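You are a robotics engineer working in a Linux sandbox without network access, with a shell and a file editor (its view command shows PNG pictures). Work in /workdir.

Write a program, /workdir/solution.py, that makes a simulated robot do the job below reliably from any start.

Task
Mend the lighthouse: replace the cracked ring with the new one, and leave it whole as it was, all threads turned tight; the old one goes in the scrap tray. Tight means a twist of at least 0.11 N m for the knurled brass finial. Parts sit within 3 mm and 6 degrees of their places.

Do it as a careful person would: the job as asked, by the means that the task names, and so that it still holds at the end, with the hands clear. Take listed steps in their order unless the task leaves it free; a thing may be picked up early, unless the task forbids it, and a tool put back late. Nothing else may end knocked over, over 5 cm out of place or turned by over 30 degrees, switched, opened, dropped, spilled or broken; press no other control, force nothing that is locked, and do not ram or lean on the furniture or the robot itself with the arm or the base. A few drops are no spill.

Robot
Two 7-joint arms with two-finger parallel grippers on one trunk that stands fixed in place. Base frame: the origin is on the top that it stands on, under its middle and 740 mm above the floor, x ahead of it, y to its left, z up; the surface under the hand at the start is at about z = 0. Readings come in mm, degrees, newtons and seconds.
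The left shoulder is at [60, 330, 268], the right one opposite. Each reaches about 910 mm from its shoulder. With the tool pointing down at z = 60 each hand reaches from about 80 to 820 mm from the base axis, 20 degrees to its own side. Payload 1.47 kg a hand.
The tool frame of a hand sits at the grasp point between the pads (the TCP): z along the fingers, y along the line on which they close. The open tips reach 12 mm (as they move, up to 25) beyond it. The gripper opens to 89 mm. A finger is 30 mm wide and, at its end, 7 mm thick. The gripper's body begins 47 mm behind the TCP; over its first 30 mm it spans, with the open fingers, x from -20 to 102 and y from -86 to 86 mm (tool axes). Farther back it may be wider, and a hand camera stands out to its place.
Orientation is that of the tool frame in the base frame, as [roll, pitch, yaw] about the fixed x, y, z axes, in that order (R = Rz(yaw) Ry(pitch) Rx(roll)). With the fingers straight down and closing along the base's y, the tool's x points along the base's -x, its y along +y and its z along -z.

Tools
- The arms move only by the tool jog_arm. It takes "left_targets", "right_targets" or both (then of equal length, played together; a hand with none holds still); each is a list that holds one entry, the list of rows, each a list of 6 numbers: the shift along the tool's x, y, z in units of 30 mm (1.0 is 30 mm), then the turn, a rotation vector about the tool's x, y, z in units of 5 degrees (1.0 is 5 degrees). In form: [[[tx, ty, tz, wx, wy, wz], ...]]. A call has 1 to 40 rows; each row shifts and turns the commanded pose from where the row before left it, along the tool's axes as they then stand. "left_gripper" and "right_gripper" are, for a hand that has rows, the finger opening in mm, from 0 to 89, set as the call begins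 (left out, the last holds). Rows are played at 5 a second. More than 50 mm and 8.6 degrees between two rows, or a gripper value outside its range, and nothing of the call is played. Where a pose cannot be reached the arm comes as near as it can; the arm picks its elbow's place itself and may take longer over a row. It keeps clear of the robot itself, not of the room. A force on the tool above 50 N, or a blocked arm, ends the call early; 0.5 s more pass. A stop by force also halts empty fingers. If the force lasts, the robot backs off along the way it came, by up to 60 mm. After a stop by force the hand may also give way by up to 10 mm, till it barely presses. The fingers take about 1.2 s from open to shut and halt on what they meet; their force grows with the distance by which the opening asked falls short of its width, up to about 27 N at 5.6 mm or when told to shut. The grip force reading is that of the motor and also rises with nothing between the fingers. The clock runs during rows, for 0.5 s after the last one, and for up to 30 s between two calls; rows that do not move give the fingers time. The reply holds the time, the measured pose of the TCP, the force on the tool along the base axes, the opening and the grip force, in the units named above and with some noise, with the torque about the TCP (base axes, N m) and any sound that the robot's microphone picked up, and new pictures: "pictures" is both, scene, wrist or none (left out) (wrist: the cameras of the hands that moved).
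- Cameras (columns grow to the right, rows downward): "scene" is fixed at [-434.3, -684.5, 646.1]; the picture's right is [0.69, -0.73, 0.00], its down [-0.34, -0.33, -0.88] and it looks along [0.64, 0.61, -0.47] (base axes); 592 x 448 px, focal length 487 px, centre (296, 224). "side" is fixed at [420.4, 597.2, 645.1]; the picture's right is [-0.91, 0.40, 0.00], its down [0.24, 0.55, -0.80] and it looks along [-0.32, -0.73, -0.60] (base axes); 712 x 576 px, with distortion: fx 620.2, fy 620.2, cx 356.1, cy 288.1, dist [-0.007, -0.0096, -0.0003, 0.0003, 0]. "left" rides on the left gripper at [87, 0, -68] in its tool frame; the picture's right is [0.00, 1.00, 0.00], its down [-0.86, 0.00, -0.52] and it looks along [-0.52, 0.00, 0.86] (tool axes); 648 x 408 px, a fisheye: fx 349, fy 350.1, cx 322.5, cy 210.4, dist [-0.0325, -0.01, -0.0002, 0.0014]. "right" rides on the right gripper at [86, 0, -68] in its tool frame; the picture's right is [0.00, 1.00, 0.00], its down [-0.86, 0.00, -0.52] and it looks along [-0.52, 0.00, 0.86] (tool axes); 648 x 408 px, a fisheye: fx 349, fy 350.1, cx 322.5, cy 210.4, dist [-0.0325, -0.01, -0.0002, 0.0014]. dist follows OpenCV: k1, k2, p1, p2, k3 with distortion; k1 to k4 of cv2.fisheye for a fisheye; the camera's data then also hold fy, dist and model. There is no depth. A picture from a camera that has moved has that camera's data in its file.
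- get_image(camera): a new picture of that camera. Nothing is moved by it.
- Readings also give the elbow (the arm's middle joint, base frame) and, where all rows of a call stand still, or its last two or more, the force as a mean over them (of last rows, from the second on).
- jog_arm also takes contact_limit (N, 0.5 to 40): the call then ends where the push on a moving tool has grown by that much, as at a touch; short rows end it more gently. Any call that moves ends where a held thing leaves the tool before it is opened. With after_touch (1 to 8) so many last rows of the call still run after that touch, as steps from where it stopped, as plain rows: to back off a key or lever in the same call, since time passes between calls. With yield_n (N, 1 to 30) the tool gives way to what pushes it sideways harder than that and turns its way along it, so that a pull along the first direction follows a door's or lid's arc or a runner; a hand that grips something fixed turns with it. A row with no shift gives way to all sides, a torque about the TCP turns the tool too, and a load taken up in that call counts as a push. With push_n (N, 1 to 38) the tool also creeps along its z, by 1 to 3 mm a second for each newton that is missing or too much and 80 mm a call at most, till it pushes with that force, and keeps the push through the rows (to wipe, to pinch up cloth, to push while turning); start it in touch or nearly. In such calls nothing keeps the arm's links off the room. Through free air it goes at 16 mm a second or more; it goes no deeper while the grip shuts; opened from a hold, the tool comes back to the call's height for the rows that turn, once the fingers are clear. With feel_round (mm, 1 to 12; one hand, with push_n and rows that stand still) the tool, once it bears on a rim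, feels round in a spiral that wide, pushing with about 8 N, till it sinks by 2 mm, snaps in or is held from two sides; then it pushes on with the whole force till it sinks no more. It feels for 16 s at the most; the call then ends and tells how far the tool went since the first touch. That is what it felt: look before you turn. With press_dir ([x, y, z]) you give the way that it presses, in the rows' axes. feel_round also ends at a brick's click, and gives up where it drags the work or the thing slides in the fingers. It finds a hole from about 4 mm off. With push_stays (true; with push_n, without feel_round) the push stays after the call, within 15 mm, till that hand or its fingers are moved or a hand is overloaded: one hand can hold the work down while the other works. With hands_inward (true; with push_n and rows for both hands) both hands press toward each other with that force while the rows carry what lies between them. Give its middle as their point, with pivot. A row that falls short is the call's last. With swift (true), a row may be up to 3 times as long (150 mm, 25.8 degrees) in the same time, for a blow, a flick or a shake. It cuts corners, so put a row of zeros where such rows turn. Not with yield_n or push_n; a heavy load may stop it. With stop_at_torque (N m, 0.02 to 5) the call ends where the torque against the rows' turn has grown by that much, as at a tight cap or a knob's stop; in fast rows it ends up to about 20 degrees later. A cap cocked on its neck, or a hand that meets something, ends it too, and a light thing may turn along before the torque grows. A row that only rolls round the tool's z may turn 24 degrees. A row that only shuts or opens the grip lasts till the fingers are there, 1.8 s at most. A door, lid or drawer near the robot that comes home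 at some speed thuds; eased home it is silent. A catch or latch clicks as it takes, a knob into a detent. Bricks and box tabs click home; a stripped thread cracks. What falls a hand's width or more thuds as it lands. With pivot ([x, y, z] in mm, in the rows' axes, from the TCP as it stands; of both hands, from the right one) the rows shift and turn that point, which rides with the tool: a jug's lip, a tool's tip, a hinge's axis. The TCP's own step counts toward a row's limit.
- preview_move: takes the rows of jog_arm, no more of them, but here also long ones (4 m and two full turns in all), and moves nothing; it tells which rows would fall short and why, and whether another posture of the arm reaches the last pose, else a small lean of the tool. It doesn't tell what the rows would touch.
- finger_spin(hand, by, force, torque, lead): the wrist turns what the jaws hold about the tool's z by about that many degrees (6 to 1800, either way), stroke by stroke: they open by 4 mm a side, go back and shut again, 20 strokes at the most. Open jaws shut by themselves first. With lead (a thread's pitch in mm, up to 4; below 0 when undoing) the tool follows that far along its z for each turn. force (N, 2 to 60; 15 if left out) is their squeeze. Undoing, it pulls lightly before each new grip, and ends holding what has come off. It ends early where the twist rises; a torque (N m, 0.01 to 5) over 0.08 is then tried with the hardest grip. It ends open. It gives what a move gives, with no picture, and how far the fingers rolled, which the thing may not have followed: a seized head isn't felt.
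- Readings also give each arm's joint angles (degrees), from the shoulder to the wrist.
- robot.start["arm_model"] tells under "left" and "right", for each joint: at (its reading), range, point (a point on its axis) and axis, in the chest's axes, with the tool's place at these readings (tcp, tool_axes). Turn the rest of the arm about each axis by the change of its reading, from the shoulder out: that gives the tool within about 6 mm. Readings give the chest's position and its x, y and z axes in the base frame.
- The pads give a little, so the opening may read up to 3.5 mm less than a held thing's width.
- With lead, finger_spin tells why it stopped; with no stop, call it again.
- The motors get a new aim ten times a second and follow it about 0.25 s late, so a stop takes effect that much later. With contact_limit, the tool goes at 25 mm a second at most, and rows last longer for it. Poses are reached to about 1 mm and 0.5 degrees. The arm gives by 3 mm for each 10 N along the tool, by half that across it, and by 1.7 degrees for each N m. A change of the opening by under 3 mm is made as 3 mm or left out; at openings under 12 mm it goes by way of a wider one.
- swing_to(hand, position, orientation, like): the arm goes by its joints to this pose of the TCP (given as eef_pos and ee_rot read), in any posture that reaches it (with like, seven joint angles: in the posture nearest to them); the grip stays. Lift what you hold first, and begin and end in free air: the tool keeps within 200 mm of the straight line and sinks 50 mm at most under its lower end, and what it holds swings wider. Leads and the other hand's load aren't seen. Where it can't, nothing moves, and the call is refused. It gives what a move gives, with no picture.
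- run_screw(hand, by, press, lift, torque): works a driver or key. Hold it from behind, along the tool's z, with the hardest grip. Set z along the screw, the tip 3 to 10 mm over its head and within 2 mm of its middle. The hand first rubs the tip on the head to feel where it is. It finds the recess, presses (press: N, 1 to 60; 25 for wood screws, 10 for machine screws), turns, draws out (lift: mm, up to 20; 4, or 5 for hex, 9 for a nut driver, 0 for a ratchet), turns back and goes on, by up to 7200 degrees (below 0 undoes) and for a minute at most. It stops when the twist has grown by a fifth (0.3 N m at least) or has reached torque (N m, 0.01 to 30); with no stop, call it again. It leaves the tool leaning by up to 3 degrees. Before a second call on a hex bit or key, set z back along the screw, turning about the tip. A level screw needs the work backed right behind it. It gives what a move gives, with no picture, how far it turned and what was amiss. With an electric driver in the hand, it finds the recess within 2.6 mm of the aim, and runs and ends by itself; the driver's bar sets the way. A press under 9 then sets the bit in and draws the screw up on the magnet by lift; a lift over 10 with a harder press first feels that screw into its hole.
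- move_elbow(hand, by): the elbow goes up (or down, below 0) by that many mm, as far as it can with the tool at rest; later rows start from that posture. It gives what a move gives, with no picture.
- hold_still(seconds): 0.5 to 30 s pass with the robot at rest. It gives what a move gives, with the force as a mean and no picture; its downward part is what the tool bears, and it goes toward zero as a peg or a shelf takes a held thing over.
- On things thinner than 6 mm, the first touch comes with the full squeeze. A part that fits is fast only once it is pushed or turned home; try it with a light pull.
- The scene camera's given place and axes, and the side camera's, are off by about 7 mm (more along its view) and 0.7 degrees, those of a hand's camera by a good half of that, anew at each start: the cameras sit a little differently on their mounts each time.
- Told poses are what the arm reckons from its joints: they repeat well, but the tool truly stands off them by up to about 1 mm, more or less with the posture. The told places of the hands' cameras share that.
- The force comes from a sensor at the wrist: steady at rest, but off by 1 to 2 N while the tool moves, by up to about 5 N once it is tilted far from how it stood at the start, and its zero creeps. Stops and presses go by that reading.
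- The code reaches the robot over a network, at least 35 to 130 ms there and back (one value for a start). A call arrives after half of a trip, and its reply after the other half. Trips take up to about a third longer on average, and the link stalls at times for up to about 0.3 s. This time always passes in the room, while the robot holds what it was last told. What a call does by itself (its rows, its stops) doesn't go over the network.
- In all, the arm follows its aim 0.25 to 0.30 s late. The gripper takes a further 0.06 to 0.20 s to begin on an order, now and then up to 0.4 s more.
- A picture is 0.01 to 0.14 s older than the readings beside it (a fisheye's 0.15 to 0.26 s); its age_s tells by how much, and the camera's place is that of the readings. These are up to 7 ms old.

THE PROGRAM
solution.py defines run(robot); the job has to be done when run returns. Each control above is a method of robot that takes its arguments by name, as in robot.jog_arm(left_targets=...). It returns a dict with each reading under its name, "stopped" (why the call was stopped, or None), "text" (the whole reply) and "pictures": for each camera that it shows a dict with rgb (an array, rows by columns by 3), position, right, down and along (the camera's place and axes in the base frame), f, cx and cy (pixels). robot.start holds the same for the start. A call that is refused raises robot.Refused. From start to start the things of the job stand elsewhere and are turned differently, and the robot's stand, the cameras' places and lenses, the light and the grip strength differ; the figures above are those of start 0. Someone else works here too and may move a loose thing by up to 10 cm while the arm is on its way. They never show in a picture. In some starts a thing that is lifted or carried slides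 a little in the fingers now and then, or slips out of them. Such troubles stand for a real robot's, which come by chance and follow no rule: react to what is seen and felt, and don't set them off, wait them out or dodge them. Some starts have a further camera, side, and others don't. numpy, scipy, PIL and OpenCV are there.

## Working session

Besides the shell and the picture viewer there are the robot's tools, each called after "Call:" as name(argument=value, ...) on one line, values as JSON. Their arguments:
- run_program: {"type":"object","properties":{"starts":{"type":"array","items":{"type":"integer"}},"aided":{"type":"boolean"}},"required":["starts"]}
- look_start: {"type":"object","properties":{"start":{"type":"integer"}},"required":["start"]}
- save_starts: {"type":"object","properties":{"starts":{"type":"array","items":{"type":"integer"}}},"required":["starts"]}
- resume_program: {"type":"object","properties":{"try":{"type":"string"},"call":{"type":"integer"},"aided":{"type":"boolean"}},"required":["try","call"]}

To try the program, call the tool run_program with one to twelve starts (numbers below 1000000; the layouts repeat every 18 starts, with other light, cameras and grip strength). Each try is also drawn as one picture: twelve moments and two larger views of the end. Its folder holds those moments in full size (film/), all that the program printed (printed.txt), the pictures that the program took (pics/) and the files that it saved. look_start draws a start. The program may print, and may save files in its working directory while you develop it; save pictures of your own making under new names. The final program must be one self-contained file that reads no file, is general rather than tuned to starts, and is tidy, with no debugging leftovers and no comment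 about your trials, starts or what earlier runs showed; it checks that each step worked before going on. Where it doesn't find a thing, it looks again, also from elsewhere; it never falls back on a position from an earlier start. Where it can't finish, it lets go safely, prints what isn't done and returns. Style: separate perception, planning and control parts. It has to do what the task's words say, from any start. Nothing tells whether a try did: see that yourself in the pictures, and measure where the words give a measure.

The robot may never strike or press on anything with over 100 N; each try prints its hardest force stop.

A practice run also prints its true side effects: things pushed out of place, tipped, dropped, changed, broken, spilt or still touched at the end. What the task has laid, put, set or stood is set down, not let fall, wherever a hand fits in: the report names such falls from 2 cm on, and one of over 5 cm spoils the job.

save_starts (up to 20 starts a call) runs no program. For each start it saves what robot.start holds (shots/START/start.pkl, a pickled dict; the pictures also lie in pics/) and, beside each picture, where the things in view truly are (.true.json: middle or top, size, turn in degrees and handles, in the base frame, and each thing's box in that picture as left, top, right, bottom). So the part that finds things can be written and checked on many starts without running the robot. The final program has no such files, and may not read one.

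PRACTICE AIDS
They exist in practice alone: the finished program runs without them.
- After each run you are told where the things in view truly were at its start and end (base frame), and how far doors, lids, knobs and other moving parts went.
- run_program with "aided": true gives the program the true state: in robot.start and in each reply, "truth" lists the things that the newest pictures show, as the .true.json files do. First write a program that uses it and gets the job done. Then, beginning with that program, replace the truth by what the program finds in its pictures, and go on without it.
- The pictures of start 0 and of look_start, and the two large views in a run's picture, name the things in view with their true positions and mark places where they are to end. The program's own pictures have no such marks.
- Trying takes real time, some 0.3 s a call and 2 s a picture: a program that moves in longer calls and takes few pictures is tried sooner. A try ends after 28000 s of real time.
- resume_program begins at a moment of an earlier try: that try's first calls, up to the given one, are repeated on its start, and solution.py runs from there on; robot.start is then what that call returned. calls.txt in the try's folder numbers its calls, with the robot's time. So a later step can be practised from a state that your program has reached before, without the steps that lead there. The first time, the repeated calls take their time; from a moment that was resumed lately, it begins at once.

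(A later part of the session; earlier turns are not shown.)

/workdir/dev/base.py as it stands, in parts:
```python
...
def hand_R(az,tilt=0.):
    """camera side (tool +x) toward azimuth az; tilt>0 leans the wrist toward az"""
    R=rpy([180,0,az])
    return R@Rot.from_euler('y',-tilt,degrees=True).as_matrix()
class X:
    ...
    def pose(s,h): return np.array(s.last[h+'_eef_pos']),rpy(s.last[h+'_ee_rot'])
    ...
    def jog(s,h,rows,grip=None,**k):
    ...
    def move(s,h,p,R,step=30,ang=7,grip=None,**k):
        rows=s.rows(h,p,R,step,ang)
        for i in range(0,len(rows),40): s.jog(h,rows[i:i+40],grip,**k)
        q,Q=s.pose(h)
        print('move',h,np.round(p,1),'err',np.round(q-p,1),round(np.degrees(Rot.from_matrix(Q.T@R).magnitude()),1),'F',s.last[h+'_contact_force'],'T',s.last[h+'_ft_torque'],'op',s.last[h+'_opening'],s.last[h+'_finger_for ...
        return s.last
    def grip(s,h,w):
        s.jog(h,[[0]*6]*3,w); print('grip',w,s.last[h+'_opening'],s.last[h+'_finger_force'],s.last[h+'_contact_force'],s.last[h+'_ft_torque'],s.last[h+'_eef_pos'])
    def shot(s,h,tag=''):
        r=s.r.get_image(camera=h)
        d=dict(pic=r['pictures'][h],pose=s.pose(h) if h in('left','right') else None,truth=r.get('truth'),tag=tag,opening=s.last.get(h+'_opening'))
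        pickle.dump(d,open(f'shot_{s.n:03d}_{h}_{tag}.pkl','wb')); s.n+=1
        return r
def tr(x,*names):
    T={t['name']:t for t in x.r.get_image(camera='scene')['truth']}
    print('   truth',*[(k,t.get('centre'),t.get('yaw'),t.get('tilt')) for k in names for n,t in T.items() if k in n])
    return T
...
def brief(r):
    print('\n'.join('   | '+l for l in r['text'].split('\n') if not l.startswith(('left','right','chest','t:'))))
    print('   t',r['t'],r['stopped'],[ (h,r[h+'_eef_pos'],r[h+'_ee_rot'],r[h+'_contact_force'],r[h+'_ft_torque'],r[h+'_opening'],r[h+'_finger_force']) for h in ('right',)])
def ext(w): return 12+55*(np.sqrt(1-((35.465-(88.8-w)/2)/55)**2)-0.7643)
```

View /workdir/v/a.png

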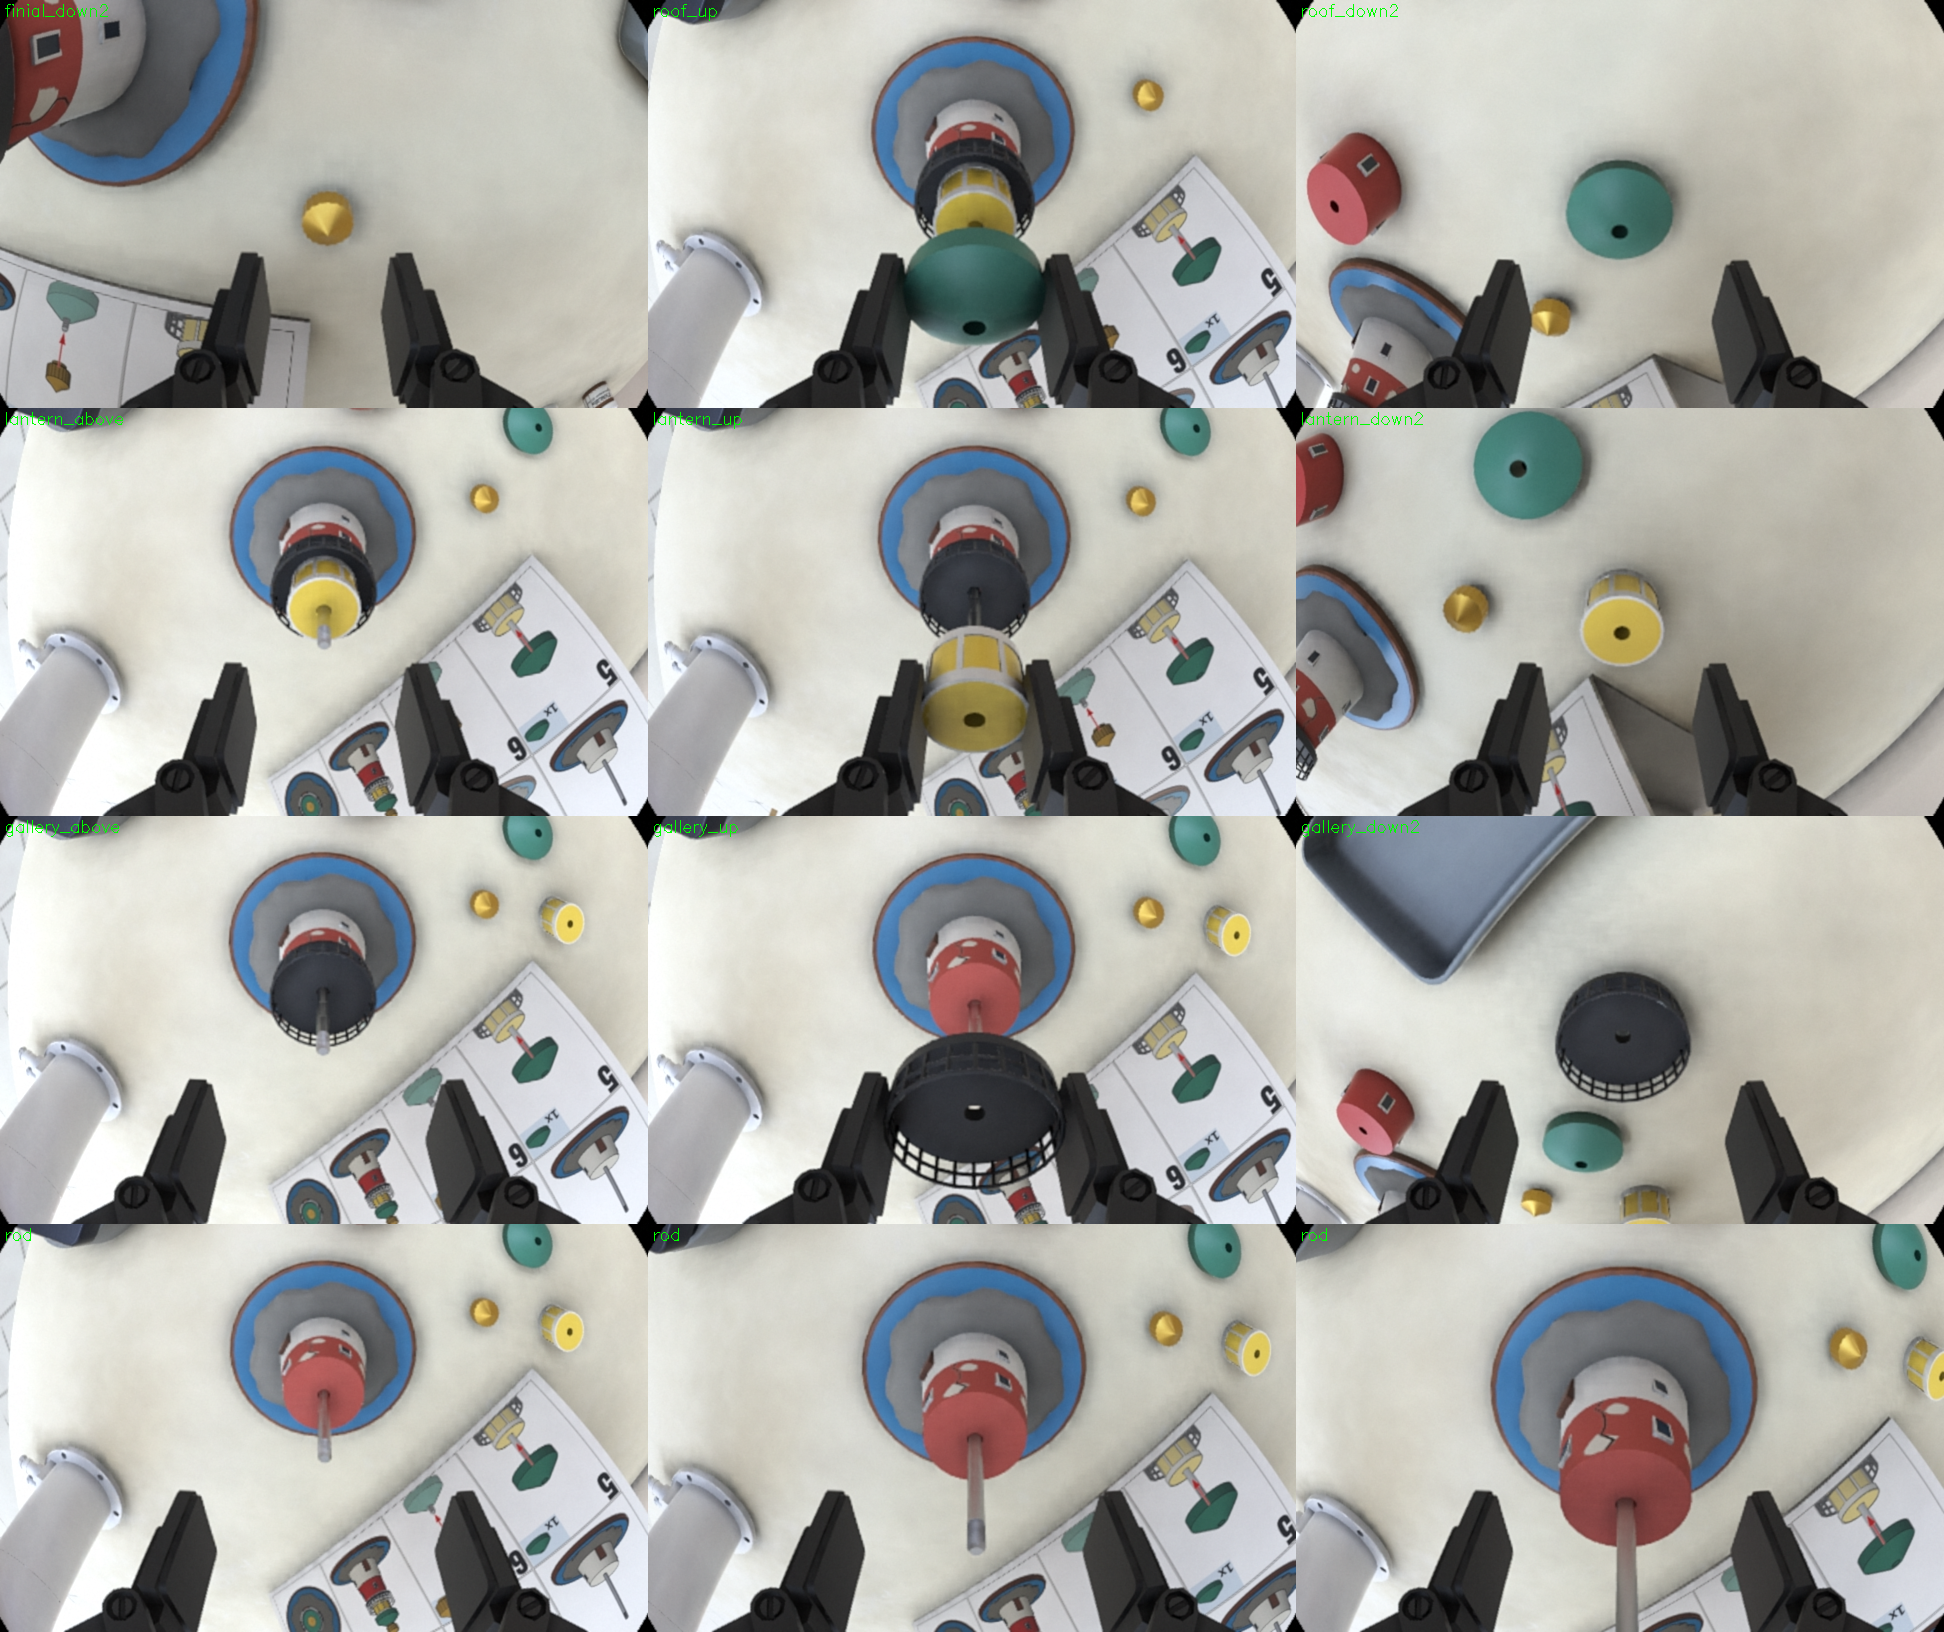

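```bash
cd /workdir; tail -2 runs/005_start3/calls.txt
cat > dev/e5.py <<'E'
def run(robot):
    x=X(robot); h='right'
    L=np.array([240.,-50,0]); Z=np.array([0,0,1.]); N=np.array([198.,76,0]); TR=np.array([194.,274,0])
    R=hand_R(120,-27)
    off=-R@np.array([3,0,10.])   # grasp point -> TCP
    x.move(h,L+200*Z+off,R,grip=76); x.shot(h,'tilt_above')
    x.move(h,L+(52+19)*Z+off,R,step=10,contact_limit=5); x.shot(h,'tilt_at')
    x.grip(h,0); x.shot(h,'tilt_held'); tr(x,'cracked')
    x.move(h,L+(152+19)*Z+off,R,step=5,contact_limit=10); x.shot(h,'old_up'); tr(x,'cracked','rock')
    x.move(h,L+220*Z,R); x.shot(h,'old_up')
    x.move(h,TR+200*Z,R); x.shot(h,'old_tray')
    x.move(h,TR+(4+19+10)*Z+off,R)
    x.move(h,TR+(4+19-5)*Z+off,R,step=1.5,contact_limit=2.5); tr(x,'cracked')
    x.grip(h,68); x.move(h,TR+100*Z,R); x.shot(h,'tray'); tr(x,'cracked','scrap tray')
    x.move(h,N+150*Z+off,R,grip=76); x.shot(h,'new')
    x.move(h,N+80*Z+off,R); x.shot(h,'new')
    x.move(h,N+19*Z+off,R,step=10,contact_limit=5); x.grip(h,0); x.shot(h,'new_held'); tr(x,'new')
    x.move(h,N+200*Z+off,R); x.shot(h,'new_up'); tr(x,'new')
    x.move(h,L+200*Z+off,R)
    for d in ([0,0,0],[1,0,0],[0,1,0],[-1,0,0],[0,-1,0],[2,0,0],[0,2,0],[-2,0,0],[0,-2,0],[3,0,0],[0,3,0],[0,0,0]):
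        print('offset',d)
        P=L+d+off
        x.move(h,P+(152+19)*Z,R); x.move(h,P+(150+19)*Z,R)
        x.move(h,P+(132+19)*Z,R,step=1.5,contact_limit=4); tr(x,'new','rock')
        if d==[0,0,0]: x.shot(h,'new_in')
        x.move(h,P+(152+19)*Z,R,step=5)
    x.move(h,P+(130+19)*Z,R,step=1.5,contact_limit=4)
    x.move(h,P+(45+19)*Z,R,step=3,contact_limit=4); tr(x,'new','rock')
    x.grip(h,76); x.move(h,L+200*Z+off,R,step=10); x.shot(h,'new_on'); tr(x,'new','rock')
E
cat dev/base.py dev/e5.py > solution.py
```

```text
175 233.6 s jog_arm
176 235.0 s jog_arm
```

Call:
resume_program(try="005_start3", call=176, aided=true)

```text
start 3: the program ran to its end; ended at 353 s after 102 calls; force stops 0; side effects: none; picture: runs/006_start3/film.png
truly, at the start (base frame, mm): new ring middle [198.0, 76.0, 15.0], turned -116.0 degrees; railed gallery middle [240.0, -50.0, 92.0], turned -90.0 degrees; lighthouse lantern middle [240.0, -50.0, 103.0], turned -90.0 degrees; lighthouse roof middle [240.0, -50.0, 127.0], turned -90.0 degrees; knurled brass finial middle [240.0, -50.0, 148.0], turned -90.0 degrees; cracked ring middle [240.0, -50.0, 67.0], turned -90.0 degrees; mayak scrap top [194.0, 274.0, 4.0], turned -105.0 degrees; leaflet middle [468.0, -180.0, 133.0], turned -99.0 degrees; lighthouse rock middle [240.0, -50.0, 73.0], turned -90.0 degrees; scrap tray middle [194.0, 274.0, 13.0], turned -105.0 degrees; glue bottle middle [645.0, 350.0, 60.0], turned -90.0 degrees
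truly, at the end (base frame, mm): new ring middle [241.0, -49.0, 67.0], turned -116.0 degrees; railed gallery middle [310.0, 210.0, 10.0], turned -90.0 degrees; lighthouse lantern middle [400.0, 91.0, 14.0], turned -90.0 degrees; lighthouse roof middle [330.0, 131.0, 10.0], turned -90.0 degrees; knurled brass finial middle [330.0, 51.0, 11.0], turned 91.0 degrees; cracked ring middle [194.0, 275.0, 19.0], turned -90.0 degrees; mayak scrap top [194.0, 275.0, 4.0], turned -105.0 degrees; lighthouse rock middle [240.0, -50.0, 73.0], turned -90.0 degrees; leaflet middle [468.0, -180.0, 133.0], turned -99.0 degrees; scrap tray middle [194.0, 275.0, 13.0], turned -105.0 degrees; paint pot middle [635.0, 450.0, 26.0], turned -60.0 degrees
21.8 J7 -94.8 
move right [246.6 -56.2 176.5] err [-0.1  0.   0.2] 0.4 F [0.0, 0.1, -0.4] T [-0.03, -0.01, 0.01] op 52.7 21.1 J7 -94.9 
move right [246.6 -56.2 158.5] err [ 0.4  0.5 14.5] 0.4 F [0.0, -0.3, 0.4] T [-0.02, 0.05, 0.02] op 52.7 21.5 J7 -95.9 stopped in row 6 (right hand): the force on the tool changed
   truth ('new', [243.0, -49.0, 161.0], -116.0, 1) ('rock', [240.0, -50.0, 73.0], -90.0, 0)
move right [246.6 -56.2 178.5] err [-0.3 -0.7 -0.5] 0.5 F [0.0, 0.2, -0.6] T [-0.04, 0.01, 0.0] op 52.7 21.4 J7 -94.3 
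offset [0, 3, 0]
move right [243.6 -53.2 178.5] err [-0.1  0.3  0.2] 0.4 F [0.1, 0.4, -0.3] T [-0.08, 0.0, 0.01] op 52.7 21.3 J7 -94.4 
move right [243.6 -53.2 176.5] err [ 0.2 -0.1  0.3] 0.4 F [0.1, 0.2, -0.2] T [-0.05, -0.01, 0.01] op 52.7 21.5 J7 -94.9 
move right [243.6 -53.2 158.5] err [ 0.7  0.2 14.4] 0.4 F [0.1, -0.1, 0.6] T [-0.05, 0.0, 0.01] op 52.7 21.8 J7 -95.4 stopped in row 6 (right hand): the force on the tool changed
   truth ('new', [241.0, -46.0, 161.0], -116.0, 1) ('rock', [240.0, -50.0, 73.0], -90.0, 0)
move right [243.6 -53.2 178.5] err [-0.5 -0.5  0.3] 0.2 F [-0.1, 0.3, -0.4] T [-0.05, -0.04, 0.0] op 52.7 21.0 J7 -94.1 
offset [0, 0, 0]
move right [243.6 -56.2 178.5] err [ 0.2  0.2 -0. ] 0.2 F [0.4, 0.2, -0.4] T [-0.04, 0.04, 0.03] op 52.7 21.8 J7 -94.4 
move right [243.6 -56.2 176.5] err [ 0.1 -0.9 -0.1] 0.3 F [0.4, 0.1, -0.2] T [-0.05, 0.02, 0.03] op 52.7 21.7 J7 -94.6 
move right [243.6 -56.2 158.5] err [-0.7  0.5  2.1] 0.2 F [0.4, 0.1, -0.6] T [-0.07, 0.01, 0.02] op 52.7 21.6 J7 -96.8 stopped in row 12 (right hand): the force on the tool change
   truth ('new', [240.0, -49.0, 149.0], -116.0, 1) ('rock', [240.0, -50.0, 73.0], -90.0, 0)
move right [243.6 -56.2 178.5] err [-0.2  0.2  1. ] 0.1 F [-0.1, 0.1, -0.5] T [-0.03, -0.02, -0.01] op 52.7 21.5 J7 -94.5 
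move right [243.6 -56.2 156.5] err [ 0.1 -0.1 -0.8] 0.3 F [0.1, 0.0, -0.4] T [-0.02, 0.0, 0.01] op 52.7 21.0 J7 -97.3 
move right [243.6 -56.2  71.5] err [0.6 0.8 7.7] 0.2 F [0.1, -0.1, 0.4] T [-0.04, -0.01, 0.02] op 52.7 21.5 J7 -114.1 stopped in row 29 (right hand): the force on the tool change
   truth ('new', [241.0, -49.0, 67.0], -116.0, 0) ('rock', [240.0, -50.0, 73.0], -90.0, 0)
grip 76 76.0 0.1 [0.3, 0.3, 0.2] [-0.05, 0.03, 0.02] [243.1, -56.4, 79.4]
move right [243.6 -56.2 207.5] err [-0.1  0.5  0.3] 0.1 F [0.3, 0.4, 0.2] T [-0.06, 0.02, 0.02] op 76.0 0.0 J7 -91.5 
   truth ('new', [241.0, -49.0, 67.0], -116.0, 0) ('rock', [240.0, -50.0, 73.0], -90.0, 0)
```

```bash
cd /workdir; grep -v '^$' $(ls -d runs/* | tail -1)/printed.txt | cut -c1-150 | grep -v 'F \[.*op .* J7 [-0-9.]* $' | head -70
```

```text
grip 0 52.7 21.7 [-0.5, -0.1, 0.7] [0.01, -0.02, -0.01] [243.2, -56.5, 78.8]
   truth ('cracked', [240.0, -50.0, 67.0], -90.0, 0)
   truth ('cracked', [240.0, -49.0, 167.0], -90.0, 0) ('rock', [240.0, -50.0, 73.0], -90.0, 0)
move right [197.6 267.8  25.5] err [ 0.3 -0.2  5.9] 0.4 F [0.0, 0.9, 0.2] T [-0.07, -0.01, -0.01] op 52.7 21.7 J7 -84.9 stopped in row 9 (right hand):
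   truth ('cracked', [194.0, 275.0, 19.0], -90.0, 1)
grip 68 68.0 0.1 [-0.1, 0.3, 0.1] [-0.06, -0.02, 0.01] [197.9, 267.6, 31.4]
   truth ('cracked', [194.0, 275.0, 19.0], -90.0, 0) ('scrap tray', [194.0, 275.0, 13.0], -105.0, 0)
grip 0 52.7 21.9 [-0.5, -0.6, 3.4] [-0.09, -0.01, 0.0] [200.8, 69.3, 27.1]
   truth ('new', [197.0, 76.0, 15.0], -116.0, 0)
   truth ('new', [198.0, 76.0, 196.0], -116.0, 0)
offset [0, 0, 0]
   truth ('new', [240.0, -49.0, 146.0], -116.0, 0) ('rock', [240.0, -50.0, 73.0], -90.0, 0)
offset [1, 0, 0]
move right [244.6 -56.2 158.5] err [-0.3 -0.4  2.3] 0.2 F [-0.6, 0.9, 0.0] T [-0.05, -0.03, 0.01] op 52.7 21.3 J7 -96.6 stopped in row 13 (right hand)
   truth ('new', [241.0, -50.0, 149.0], -116.0, 0) ('rock', [240.0, -50.0, 73.0], -90.0, 0)
offset [0, 1, 0]
move right [243.6 -55.2 158.5] err [ 0.4 -0.2 12.3] 0.2 F [-0.1, -0.1, -0.4] T [-0.07, -0.03, 0.01] op 52.7 21.2 J7 -95.1 stopped in row 7 (right hand
   truth ('new', [241.0, -49.0, 159.0], -116.0, 0) ('rock', [240.0, -50.0, 73.0], -90.0, 0)
offset [-1, 0, 0]
   truth ('new', [240.0, -50.0, 147.0], -116.0, 0) ('rock', [240.0, -50.0, 73.0], -90.0, 0)
offset [0, -1, 0]
   truth ('new', [240.0, -50.0, 147.0], -116.0, 0) ('rock', [240.0, -50.0, 73.0], -90.0, 0)
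offset [2, 0, 0]
move right [245.6 -56.2 158.5] err [-0.9  0.2 12.8] 0.3 F [-0.7, 0.3, 0.4] T [-0.06, -0.02, 0.01] op 52.7 21.6 J7 -95.7 stopped in row 6 (right hand):
   truth ('new', [241.0, -49.0, 159.0], -116.0, 0) ('rock', [240.0, -50.0, 73.0], -90.0, 0)
offset [0, 2, 0]
move right [243.6 -54.2 158.5] err [ 0.6 -0.4 13.2] 0.4 F [0.1, -0.3, -0.2] T [-0.05, 0.0, 0.02] op 52.7 21.1 J7 -95.5 stopped in row 6 (right hand): 
   truth ('new', [241.0, -48.0, 160.0], -116.0, 0) ('rock', [240.0, -50.0, 73.0], -90.0, 0)
offset [-2, 0, 0]
move right [241.6 -56.2 158.5] err [ 1.1 -0.2  2.6] 0.3 F [3.8, 0.0, -0.7] T [-0.03, -0.05, -0.02] op 52.7 21.8 J7 -96.2 stopped in row 12 (right hand
   truth ('new', [239.0, -50.0, 149.0], -116.0, 0) ('rock', [240.0, -50.0, 73.0], -90.0, 0)
offset [0, -2, 0]
move right [243.6 -58.2 158.5] err [-0.1  1.  12.2] 0.3 F [0.2, 1.7, -0.6] T [-0.02, 0.03, 0.03] op 52.7 20.9 J7 -95.5 stopped in row 7 (right hand): 
   truth ('new', [240.0, -51.0, 159.0], -116.0, 1) ('rock', [240.0, -50.0, 73.0], -90.0, 0)
offset [3, 0, 0]
move right [246.6 -56.2 158.5] err [ 0.4  0.5 14.5] 0.4 F [0.0, -0.3, 0.4] T [-0.02, 0.05, 0.02] op 52.7 21.5 J7 -95.9 stopped in row 6 (right hand): 
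   truth ('new', [243.0, -49.0, 161.0], -116.0, 1) ('rock', [240.0, -50.0, 73.0], -90.0, 0)
offset [0, 3, 0]
move right [243.6 -53.2 158.5] err [ 0.7  0.2 14.4] 0.4 F [0.1, -0.1, 0.6] T [-0.05, 0.0, 0.01] op 52.7 21.8 J7 -95.4 stopped in row 6 (right hand): t
   truth ('new', [241.0, -46.0, 161.0], -116.0, 1) ('rock', [240.0, -50.0, 73.0], -90.0, 0)
offset [0, 0, 0]
move right [243.6 -56.2 158.5] err [-0.7  0.5  2.1] 0.2 F [0.4, 0.1, -0.6] T [-0.07, 0.01, 0.02] op 52.7 21.6 J7 -96.8 stopped in row 12 (right hand):
   truth ('new', [240.0, -49.0, 149.0], -116.0, 1) ('rock', [240.0, -50.0, 73.0], -90.0, 0)
move right [243.6 -56.2  71.5] err [0.6 0.8 7.7] 0.2 F [0.1, -0.1, 0.4] T [-0.04, -0.01, 0.02] op 52.7 21.5 J7 -114.1 stopped in row 29 (right hand): 
   truth ('new', [241.0, -49.0, 67.0], -116.0, 0) ('rock', [240.0, -50.0, 73.0], -90.0, 0)
grip 76 76.0 0.1 [0.3, 0.3, 0.2] [-0.05, 0.03, 0.02] [243.1, -56.4, 79.4]
   truth ('new', [241.0, -49.0, 67.0], -116.0, 0) ('rock', [240.0, -50.0, 73.0], -90.0, 0)
```

```bash
cd /workdir; tail -1 runs/006_start3/calls.txt
cat > dev/e6.py <<'E'
def run(robot):
    x=X(robot); h='right'
    L=np.array([240.,-50.3,0]); Z=np.array([0,0,1.])
    R=hand_R(120)
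    for name,w,zt,zb,P in (('gallery',58,85,82,[310,209.5,0]),('lantern',35,104,89,[400,90.5,0]),('roof',48,118.5,117,[330,130.5,0]),('finial',23,140.5,137,[330,50.7,0])):
        P=np.array(P,float); z=zt+ext(w)-zb
        x.move(h,P+200*Z,R,grip=w+16); x.move(h,P+(z+40)*Z,R); x.shot(h,name+'_table'); x.move(h,P+z*Z,R,step=10); x.grip(h,0)
        x.move(h,P+200*Z,R); x.move(h,L+200*Z,R); x.move(h,L+(z+150)*Z,R); x.shot(h,name+'_held')
        x.move(h,L+(z+zb-4)*Z,R,step=2,contact_limit=4); tr(x,name,'rock')
        if name=='finial': break
        x.grip(h,w+16); x.move(h,L+200*Z,R); x.shot(h,name+'_on')
    x.shot(h,'finial_on')
E
cat dev/base.py dev/e6.py > solution.py
```

```text
278 352.7 s get_image
```

Call:
resume_program(try="006_start3", call=278, aided=true)

```text
start 3: the program ran to its end; ended at 431 s after 54 calls; force stops 0; side effects: mayak knob is still touched; picture: runs/007_start3/film.png
truly, at the start (base frame, mm): new ring middle [198.0, 76.0, 15.0], turned -116.0 degrees; railed gallery middle [240.0, -50.0, 92.0], turned -90.0 degrees; lighthouse lantern middle [240.0, -50.0, 103.0], turned -90.0 degrees; lighthouse roof middle [240.0, -50.0, 127.0], turned -90.0 degrees; knurled brass finial middle [240.0, -50.0, 148.0], turned -90.0 degrees; cracked ring middle [240.0, -50.0, 67.0], turned -90.0 degrees; mayak scrap top [194.0, 274.0, 4.0], turned -105.0 degrees; leaflet middle [468.0, -180.0, 133.0], turned -99.0 degrees; lighthouse rock middle [240.0, -50.0, 73.0], turned -90.0 degrees; scrap tray middle [194.0, 274.0, 13.0], turned -105.0 degrees; glue bottle middle [645.0, 350.0, 60.0], turned -90.0 degrees
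truly, at the end (base frame, mm): new ring middle [240.0, -50.0, 67.0], turned -116.0 degrees; railed gallery middle [240.0, -50.0, 92.0], turned -90.0 degrees; lighthouse lantern middle [240.0, -50.0, 103.0], turned -90.0 degrees; lighthouse roof middle [240.0, -50.0, 127.0], turned -90.0 degrees; knurled brass finial middle [240.0, -50.0, 154.0], turned 90.0 degrees; cracked ring middle [194.0, 275.0, 19.0], turned -90.0 degrees; mayak scrap top [194.0, 275.0, 4.0], turned -105.0 degrees; lighthouse rock middle [240.0, -50.0, 73.0], turned -90.0 degrees; leaflet middle [468.0, -180.0, 133.0], turned -99.0 degrees; scrap tray middle [194.0, 275.0, 13.0], turned -105.0 degrees; paint pot middle [635.0, 450.0, 26.0], turned -60.0 degrees
1 [-0.1, 0.2, 0.2] [-0.04, -0.02, 0.0] [240.3, -49.3, 127.9]
move right [240.  -50.3 200. ] err [0.1 0.  0. ] 0.1 F [0.0, 0.1, -0.1] T [-0.02, -0.02, -0.01] op 50.4 0.0 J7 -63.2 
move right [330.  130.5 200. ] err [ 0.3 -0.8 -0.5] 0.2 F [0.2, 0.3, -0.2] T [-0.05, 0.02, -0.01] op 63.6 0.0 J7 -59.5 
move right [330.  130.5  64.4] err [-0.2  0.2  0.2] 0.2 F [-0.1, 0.1, 0.4] T [0.0, -0.03, 0.0] op 63.6 0.0 J7 -59.0 
move right [330.  130.5  24.4] err [-0.6  0.3 -0.1] 0.4 F [-0.1, 0.3, 0.5] T [-0.06, -0.03, -0.01] op 63.6 0.2 J7 -59.0 
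grip 0 47.7 21.2 [-0.1, 0.3, 0.5] [-0.06, -0.02, 0.0] [329.3, 130.7, 24.3]
move right [330.  130.5 200. ] err [-0.2 -1.2  0. ] 0.5 F [0.2, 0.0, -0.3] T [-0.02, 0.0, 0.0] op 47.7 21.4 J7 -59.2 
move right [240.  -50.3 200. ] err [ 1.  -0.4 -0.8] 0.2 F [0.0, 0.1, 0.1] T [-0.01, -0.01, -0.01] op 47.7 21.3 J7 -63.4 
move right [240.  -50.3 174.4] err [-0.7  0.6  0.6] 0.2 F [-0.1, -0.3, 0.2] T [0.04, -0.02, 0.0] op 47.7 21.4 J7 -63.1 
move right [240.  -50.3 137.4] err [-0.2  0.4  3.6] 0.3 F [-0.1, -0.1, 0.6] T [-0.01, 0.0, 0.0] op 47.7 21.3 J7 -63.7 stopped in row 19 (right hand): the force on the tool change
   truth ('roof', [240.0, -50.0, 127.0], -90.0, 0) ('rock', [240.0, -50.0, 73.0], -90.0, 0)
grip 64 64.5 0.1 [0.2, 0.0, 0.1] [-0.01, 0.01, 0.0] [239.8, -49.9, 140.9]
move right [240.  -50.3 200. ] err [ 0.5 -0.1  0.3] 0.2 F [0.0, -0.2, 0.5] T [0.02, 0.01, -0.01] op 64.5 0.1 J7 -63.9 
move right [330.   50.7 200. ] err [-0.1 -0.5 -0.3] 0.5 F [0.0, -0.2, -0.2] T [0.02, -0.02, 0.0] op 39.3 0.1 J7 -64.8 
move right [330.   50.7  68.4] err [ 0.7  0.9 -0.5] 0.2 F [-0.1, 0.1, 0.3] T [-0.02, -0.03, 0.0] op 39.3 0.1 J7 -64.5 
move right [330.   50.7  28.4] err [-0.2 -0.7  0.3] 0.2 F [0.1, -0.2, 0.2] T [0.02, 0.01, 0.0] op 39.3 0.1 J7 -64.5 
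grip 0 22.9 22.3 [0.2, -0.1, 0.5] [0.01, 0.01, -0.01] [329.9, 50.0, 28.8]
move right [330.   50.7 200. ] err [-0.4 -0.1 -0.4] 0.2 F [0.2, 0.0, -0.5] T [0.0, 0.02, 0.0] op 22.9 21.8 J7 -65.4 
move right [240.  -50.3 200. ] err [-0.4  0.   0.1] 0.2 F [0.0, 0.2, -0.6] T [-0.03, 0.0, -0.01] op 22.9 22.3 J7 -63.8 
move right [240.  -50.3 178.4] err [-0.3 -0.5 -0. ] 0.5 F [-0.1, -0.2, -0.2] T [0.03, -0.01, -0.01] op 22.9 21.8 J7 -63.2 
move right [240.  -50.3 161.4] err [ 0.   0.  10.2] 0.2 F [-0.3, -0.2, 0.4] T [-0.03, -0.04, -0.01] op 22.9 22.2 J7 -63.4 stopped in row 5 (right hand): the force on the tool changed
   truth ('finial', [240.0, -50.0, 154.0], 90.0, 0) ('rock', [240.0, -50.0, 73.0], -90.0, 0)
```

```bash
cd /workdir; tail -1 runs/007_start3/calls.txt
cat > dev/e7.py <<'E'
def run(robot):
    x=X(robot); h='right'
    L=np.array([240.,-50.3,0]); Z=np.array([0,0,1.])
    def st(tag):
        r=x.last; print(tag,r[h+'_eef_pos'],r[h+'_ee_rot'][2],r[h+'_contact_force'],r[h+'_ft_torque'][2],r[h+'_opening'],r['t'],(r['stopped'] or '')[:100],[l for l in r['text'].split('\n') if 'sound' in l or 'hear' in l])
    x.jog(h,[[0,0,1/30,0,0,0]]+[[0]*6]*2); st('press')
    x.jog(h,[[0,0,0,0,0,-2]]*6); st('back'); tr(x,'finial','rock','roof')
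    for i in range(16):
        x.jog(h,[[0,0,10/360/30,0,0,2]]*18,stop_at_torque=0.05); st('turn'); tr(x,'finial','rock','roof')
        if x.last['stopped']: break
        x.grip(h,36)
        z=x.pose(h)[0][2]
        x.jog(h,[[0,0,0,0,0,-4]]*9); x.move(h,L+Z*z,hand_R(180))
        x.grip(h,0)
    x.jog(h,[[0]*6]*3); st('rest')
    if x.last['right_joint angles'][6]>0:
        x.grip(h,36); z=x.pose(h)[0][2]; x.move(h,L+Z*z,hand_R(120)); x.move(h,L+Z*z,hand_R(180)); x.grip(h,0)
    for i in range(30):
        x.jog(h,[[0,0,0,0,0,0.3]]*2+[[0]*6]*3); st('tight'); 
        if i%3==0: tr(x,'finial','rock','roof','lantern','gallery','new')
E
cat dev/base.py dev/e7.py > solution.py
```

```text
332 431.4 s get_image
```

Call:
resume_program(try="007_start3", call=332, aided=true)

```text
start 3: the program ran to its end; ended at 642 s after 116 calls; force stops 0; side effects: mayak knob is still touched; picture: runs/008_start3/film.png
truly, at the start (base frame, mm): new ring middle [198.0, 76.0, 15.0], turned -116.0 degrees; railed gallery middle [240.0, -50.0, 92.0], turned -90.0 degrees; lighthouse lantern middle [240.0, -50.0, 103.0], turned -90.0 degrees; lighthouse roof middle [240.0, -50.0, 127.0], turned -90.0 degrees; knurled brass finial middle [240.0, -50.0, 148.0], turned -90.0 degrees; cracked ring middle [240.0, -50.0, 67.0], turned -90.0 degrees; mayak scrap top [194.0, 274.0, 4.0], turned -105.0 degrees; leaflet middle [468.0, -180.0, 133.0], turned -99.0 degrees; lighthouse rock middle [240.0, -50.0, 73.0], turned -90.0 degrees; scrap tray middle [194.0, 274.0, 13.0], turned -105.0 degrees; glue bottle middle [645.0, 350.0, 60.0], turned -90.0 degrees
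truly, at the end (base frame, mm): new ring middle [241.0, -50.0, 67.0], turned -116.0 degrees; railed gallery middle [240.0, -50.0, 92.0], turned -90.0 degrees; lighthouse lantern middle [240.0, -50.0, 103.0], turned -90.0 degrees; lighthouse roof middle [240.0, -50.0, 127.0], turned -91.0 degrees; knurled brass finial middle [240.0, -50.0, 148.0], turned 77.0 degrees; cracked ring middle [194.0, 275.0, 19.0], turned -90.0 degrees; mayak scrap top [194.0, 275.0, 4.0], turned -105.0 degrees; lighthouse rock middle [240.0, -50.0, 73.0], turned -90.0 degrees; leaflet middle [468.0, -180.0, 133.0], turned -99.0 degrees; scrap tray middle [194.0, 275.0, 13.0], turned -105.0 degrees; paint pot middle [635.0, 450.0, 26.0], turned -60.0 degrees
3] 138.2 [-0.2, -0.6, 0.5] 0.1 22.9 615.7  []
tight [239.9, -50.2, 169.3] 135.1 [0.6, 2.5, 0.6] 0.07 22.9 617.3  []
tight [240.0, -50.3, 169.4] 132.2 [0.1, 1.6, 0.0] 0.08 22.9 618.9  []
   truth ('finial', [240.0, -50.0, 148.0], 79.0, 0) ('rock', [240.0, -50.0, 73.0], -90.0, 0) ('roof', [240.0, -50.0, 127.0], -91.0, 0) ('lantern', [240.0, -50.0, 103.0], -90.0, 0) ('gallery', [240.0, -50.0, 92.0], -90.0, 0) ('new', [241.0, -50.0, 67.0], -116.0, 0)
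tight [240.3, -50.5, 169.3] 129.2 [-0.1, -1.3, 1.4] 0.06 22.9 620.6  []
tight [240.1, -50.3, 169.3] 126.2 [-0.5, 0.1, 0.4] 0.06 22.9 622.2  []
tight [240.0, -50.2, 169.3] 123.0 [0.2, 0.2, 0.3] 0.11 22.9 623.8  []
   truth ('finial', [240.0, -50.0, 148.0], 79.0, 0) ('rock', [240.0, -50.0, 73.0], -90.0, 0) ('roof', [240.0, -50.0, 127.0], -91.0, 0) ('lantern', [240.0, -50.0, 103.0], -90.0, 0) ('gallery', [240.0, -50.0, 92.0], -90.0, 0) ('new', [241.0, -50.0, 67.0], -116.0, 0)
tight [240.1, -50.3, 169.3] 120.2 [-0.1, -1.6, 0.8] 0.15 22.9 625.4  []
tight [240.0, -50.1, 169.3] 116.8 [0.2, -0.1, 0.4] 0.08 22.9 627.0  []
tight [240.1, -50.3, 169.4] 113.9 [-0.2, 0.3, 0.6] 0.14 22.9 628.6  []
   truth ('finial', [240.0, -50.0, 148.0], 78.0, 0) ('rock', [240.0, -50.0, 73.0], -90.0, 0) ('roof', [240.0, -50.0, 127.0], -91.0, 0) ('lantern', [240.0, -50.0, 103.0], -90.0, 0) ('gallery', [240.0, -50.0, 92.0], -90.0, 0) ('new', [241.0, -50.0, 67.0], -116.0, 0)
tight [240.0, -50.3, 169.3] 111.1 [0.3, -0.9, 0.3] 0.09 22.9 630.3  []
tight [240.0, -50.3, 169.3] 108.1 [0.1, 0.0, 0.3] 0.11 22.9 631.9  []
tight [240.0, -50.1, 169.3] 105.2 [0.1, -0.8, 0.4] 0.12 22.9 633.5  []
   truth ('finial', [240.0, -50.0, 148.0], 78.0, 0) ('rock', [240.0, -50.0, 73.0], -90.0, 0) ('roof', [240.0, -50.0, 127.0], -91.0, 0) ('lantern', [240.0, -50.0, 103.0], -90.0, 0) ('gallery', [240.0, -50.0, 92.0], -90.0, 0) ('new', [241.0, -50.0, 67.0], -116.0, 0)
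tight [240.1, -50.3, 169.3] 102.1 [0.4, -1.0, 0.3] 0.09 22.9 635.2  []
tight [240.1, -50.1, 169.3] 98.9 [0.0, -0.7, 1.0] 0.09 22.9 636.8  []
tight [240.0, -50.3, 169.3] 95.9 [0.8, 2.3, 0.2] 0.05 22.9 638.4  []
   truth ('finial', [240.0, -50.0, 148.0], 77.0, 0) ('rock', [240.0, -50.0, 73.0], -90.0, 0) ('roof', [240.0, -50.0, 127.0], -91.0, 0) ('lantern', [240.0, -50.0, 103.0], -90.0, 0) ('gallery', [240.0, -50.0, 92.0], -90.0, 0) ('new', [241.0, -50.0, 67.0], -116.0, 0)
tight [240.1, -50.5, 169.3] 93.0 [0.1, -0.6, 0.6] 0.13 22.9 640.1  []
tight [240.0, -50.5, 169.3] 89.9 [0.1, -1.1, 0.7] 0.09 22.9 641.7  []
```

```bash
cd /workdir; grep -v '^$' $(ls -d runs/* | tail -1)/printed.txt | cut -c1-200 | grep -v '^move\|^grip' | head -50
```

```text
press [240.0, -50.3, 171.5] 119.9 [-0.2, -0.2, 0.1] -0.01 22.9 432.6  []
back [240.5, -50.1, 171.0] 179.9 [-0.2, 0.6, 0.2] -0.14 22.9 434.4  []
   truth ('finial', [240.0, -50.0, 154.0], 92.0, 0) ('rock', [240.0, -50.0, 73.0], -90.0, 0) ('roof', [240.0, -50.0, 127.0], -90.0, 0)
turn [239.3, -50.1, 170.3] 0.0 [-3.2, 0.6, 0.7] 0.01 22.9 440.3  []
   truth ('finial', [240.0, -50.0, 153.0], -87.0, 0) ('rock', [240.0, -50.0, 73.0], -90.0, 0) ('roof', [240.0, -50.0, 127.0], -90.0, 0)
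turn [239.8, -50.2, 169.7] -0.1 [0.5, 1.3, -1.6] -0.02 22.9 453.7  []
   truth ('finial', [240.0, -50.0, 153.0], 93.0, 0) ('rock', [240.0, -50.0, 73.0], -90.0, 0) ('roof', [240.0, -50.0, 127.0], -90.0, 0)
turn [238.9, -50.2, 169.7] -0.3 [-3.0, 1.3, 0.2] 0.01 22.9 467.0  []
   truth ('finial', [240.0, -50.0, 152.0], -87.0, 0) ('rock', [240.0, -50.0, 73.0], -90.0, 0) ('roof', [240.0, -50.0, 127.0], -90.0, 0)
turn [240.2, -50.2, 170.7] -0.2 [-0.2, 0.3, 0.2] -0.01 22.9 480.1  []
   truth ('finial', [240.0, -50.0, 152.0], 93.0, 0) ('rock', [240.0, -50.0, 73.0], -90.0, 0) ('roof', [240.0, -50.0, 127.0], -90.0, 0)
turn [240.1, -50.2, 170.2] 0.1 [-0.3, 0.0, 0.4] 0.0 22.9 491.8  []
   truth ('finial', [240.0, -50.0, 151.0], -86.0, 0) ('rock', [240.0, -50.0, 73.0], -90.0, 0) ('roof', [240.0, -50.0, 127.0], -90.0, 0)
turn [239.5, -50.2, 169.6] -0.5 [-2.5, 1.5, 0.3] 0.01 22.9 505.3  []
   truth ('finial', [240.0, -50.0, 151.0], 94.0, 0) ('rock', [240.0, -50.0, 73.0], -90.0, 0) ('roof', [240.0, -50.0, 127.0], -90.0, 0)
turn [239.7, -50.2, 170.2] -0.4 [-0.4, -0.1, 0.3] 0.01 22.9 518.4  []
   truth ('finial', [240.0, -50.0, 150.0], -85.0, 0) ('rock', [240.0, -50.0, 73.0], -90.0, 0) ('roof', [240.0, -50.0, 127.0], -90.0, 0)
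turn [240.3, -50.3, 169.9] 0.1 [0.1, -0.2, 0.3] -0.01 22.9 532.5  []
   truth ('finial', [240.0, -50.0, 150.0], 95.0, 0) ('rock', [240.0, -50.0, 73.0], -90.0, 0) ('roof', [240.0, -50.0, 127.0], -90.0, 0)
turn [240.3, -50.4, 169.7] -0.3 [1.0, 1.2, -2.1] 0.0 22.9 546.5  []
   truth ('finial', [240.0, -50.0, 149.0], -85.0, 0) ('rock', [240.0, -50.0, 73.0], -90.0, 0) ('roof', [240.0, -50.0, 127.0], -90.0, 0)
turn [239.5, -50.2, 170.1] -0.2 [0.2, 0.3, 0.4] -0.02 22.9 558.2  []
   truth ('finial', [240.0, -50.0, 149.0], 96.0, 0) ('rock', [240.0, -50.0, 73.0], -90.0, 0) ('roof', [240.0, -50.0, 127.0], -90.0, 0)
turn [240.1, -50.1, 170.2] -0.3 [0.1, -0.2, 0.3] -0.02 22.9 569.1  []
   truth ('finial', [240.0, -50.0, 148.0], -85.0, 0) ('rock', [240.0, -50.0, 73.0], -90.0, 0) ('roof', [240.0, -50.0, 127.0], -90.0, 0)
turn [239.4, -50.1, 169.6] 13.0 [-0.8, -1.2, 0.5] -0.04 22.9 582.0 stopped in row 18 (right hand): the torque grew by the amount asked; the commanded pose is now the m []
   truth ('finial', [240.0, -50.0, 148.0], 109.0, 0) ('rock', [240.0, -50.0, 73.0], -90.0, 0) ('roof', [240.0, -50.0, 127.0], -91.0, 0)
rest [239.4, -50.1, 169.6] 13.1 [-0.2, -0.7, 0.6] -0.03 22.9 583.3  []
tight [240.0, -50.0, 169.4] 177.0 [0.2, 0.3, 0.3] 0.02 22.9 594.5  []
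   truth ('finial', [240.0, -50.0, 148.0], 107.0, 0) ('rock', [240.0, -50.0, 73.0], -90.0, 0) ('roof', [240.0, -50.0, 127.0], -91.0, 0) ('lantern', [240.0, -50.0, 103.0], -90.0, 0) ('gallery', [240.0,
tight [240.0, -50.1, 169.4] 173.8 [0.5, 3.0, 0.5] 0.04 22.9 596.2  []
tight [240.0, -50.2, 169.4] 170.7 [-0.6, 2.9, 0.5] 0.03 22.9 597.8  []
tight [240.0, -50.2, 169.4] 168.1 [-0.1, 2.7, 0.3] 0.02 22.9 599.4  []
   truth ('finial', [240.0, -50.0, 148.0], 98.0, 0) ('rock', [240.0, -50.0, 73.0], -90.0, 0) ('roof', [240.0, -50.0, 127.0], -91.0, 0) ('lantern', [240.0, -50.0, 103.0], -90.0, 0) ('gallery', [240.0, 
tight [240.0, -50.2, 169.4] 164.9 [0.3, -0.6, 0.6] 0.04 22.9 601.0  []
tight [240.0, -50.2, 169.4] 162.1 [-0.1, -0.4, 0.3] 0.02 22.9 602.6  []
tight [240.0, -50.2, 169.3] 159.0 [0.3, -0.7, 0.6] 0.06 22.9 604.2  []
   truth ('finial', [240.0, -50.0, 148.0], 89.0, 0) ('rock', [240.0, -50.0, 73.0], -90.0, 0) ('roof', [240.0, -50.0, 127.0], -91.0, 0) ('lantern', [240.0, -50.0, 103.0], -90.0, 0) ('gallery', [240.0, 
tight [240.0, -50.2, 169.3] 156.1 [0.2, -0.5, 0.1] 0.08 22.9 605.9  []
tight [240.1, -50.1, 169.3] 153.1 [0.1, -0.1, 0.5] 0.1 22.9 607.5  []
tight [240.2, -50.3, 169.4] 149.8 [0.0, 2.4, 0.2] 0.1 22.9 609.1  []
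   truth ('finial', [240.0, -50.0, 148.0], 81.0, 0) ('rock', [240.0, -50.0, 73.0], -90.0, 0) ('roof', [240.0, -50.0, 127.0], -91.0, 0) ('lantern', [240.0, -50.0, 103.0], -90.0, 0) ('gallery', [240.0, 
tight [240.3, -50.3, 169.3] 147.2 [-0.1, -0.8, 1.0] 0.11 22.9 610.8  []
tight [240.0, -50.2, 169.3] 144.2 [-0.2, -0.1, 0.2] 0.12 22.9 612.4  []
tight [240.1, -50.2, 169.3] 141.2 [-0.1, -0.7, 0.5] 0.09 22.9 614.0  []
   truth ('finial', [240.0, -50.0, 148.0], 80.0, 0) ('rock', [240.0, -50.0, 73.0], -90.0, 0) ('roof', [240.0, -50.0, 127.0], -91.0, 0) ('lantern', [240.0, -50.0, 103.0], -90.0, 0) ('gallery', [240.0, 
tight [240.0, -50.2, 169.3] 138.2 [-0.2, -0.6, 0.5] 0.1 22.9 615.7  []
tight [239.9, -50.2, 169.3] 135.1 [0.6, 2.5, 0.6] 0.07 22.9 617.3  []
tight [240.0, -50.3, 169.4] 132.2 [0.1, 1.6, 0.0] 0.08 22.9 618.9  []
   truth ('finial', [240.0, -50.0, 148.0], 79.0, 0) ('rock', [240.0, -50.0, 73.0], -90.0, 0) ('roof', [240.0, -50.0, 127.0], -91.0, 0) ('lantern', [240.0, -50.0, 103.0], -90.0, 0) ('gallery', [240.0, 
```

```bash
cd /workdir; grep -n "58[0-9]\.[0-9] s" runs/008_start3/calls.txt
cat > dev/e8.py <<'E'
def run(robot):
    x=X(robot); h='right'
    L=np.array([240.,-50.2,0]); Z=np.array([0,0,1.])
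    def st(tag):
        r=x.last; T={t['name']:t for t in robot.get_image(camera='scene')['truth']}
        print(tag,r[h+'_eef_pos'],r[h+'_ee_rot'][2],r[h+'_contact_force'],r[h+'_ft_torque'][2],r[h+'_opening'],r[h+'_finger_force'],r['t'],(r['stopped'] or '')[:60],'YAW',[T[n]['yaw'] for n in T if 'finial' in n or 'roof' in n])
    for z in (166,163,160.5):
        x.grip(h,36); x.move(h,L+Z*z,hand_R(90)); x.move(h,L+Z*z,hand_R(180))
        for i in range(2): x.last=robot.hold_still(seconds=2); st('zero')
        x.grip(h,0); x.grip(h,0)
        for i in range(6):
            x.jog(h,[[0,0,0,0,0,0.5]]*4); st('turn')
        x.last=robot.hold_still(seconds=2); st('hold')
        x.jog(h,[[0,0,0,0,0,4]]*3); st('fast')
        x.jog(h,[[0,0,0,0,0,-4]]*2); st('undo')
    x.grip(h,36); x.move(h,L+Z*163,hand_R(120))
    x.last=robot.finger_spin(hand=h,by=180,lead=1.0,torque=0.15,force=60); brief(x.last); st('spin')
    x.last=robot.finger_spin(hand=h,by=180,lead=1.0,torque=0.15,force=60); brief(x.last); st('spin')
E
cat dev/base.py dev/e8.py > solution.py
```

```text
402:402 582.0 s jog_arm
403:403 582.1 s get_image
404:404 583.3 s jog_arm
405:405 584.9 s jog_arm
406:406 588.7 s jog_arm
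```

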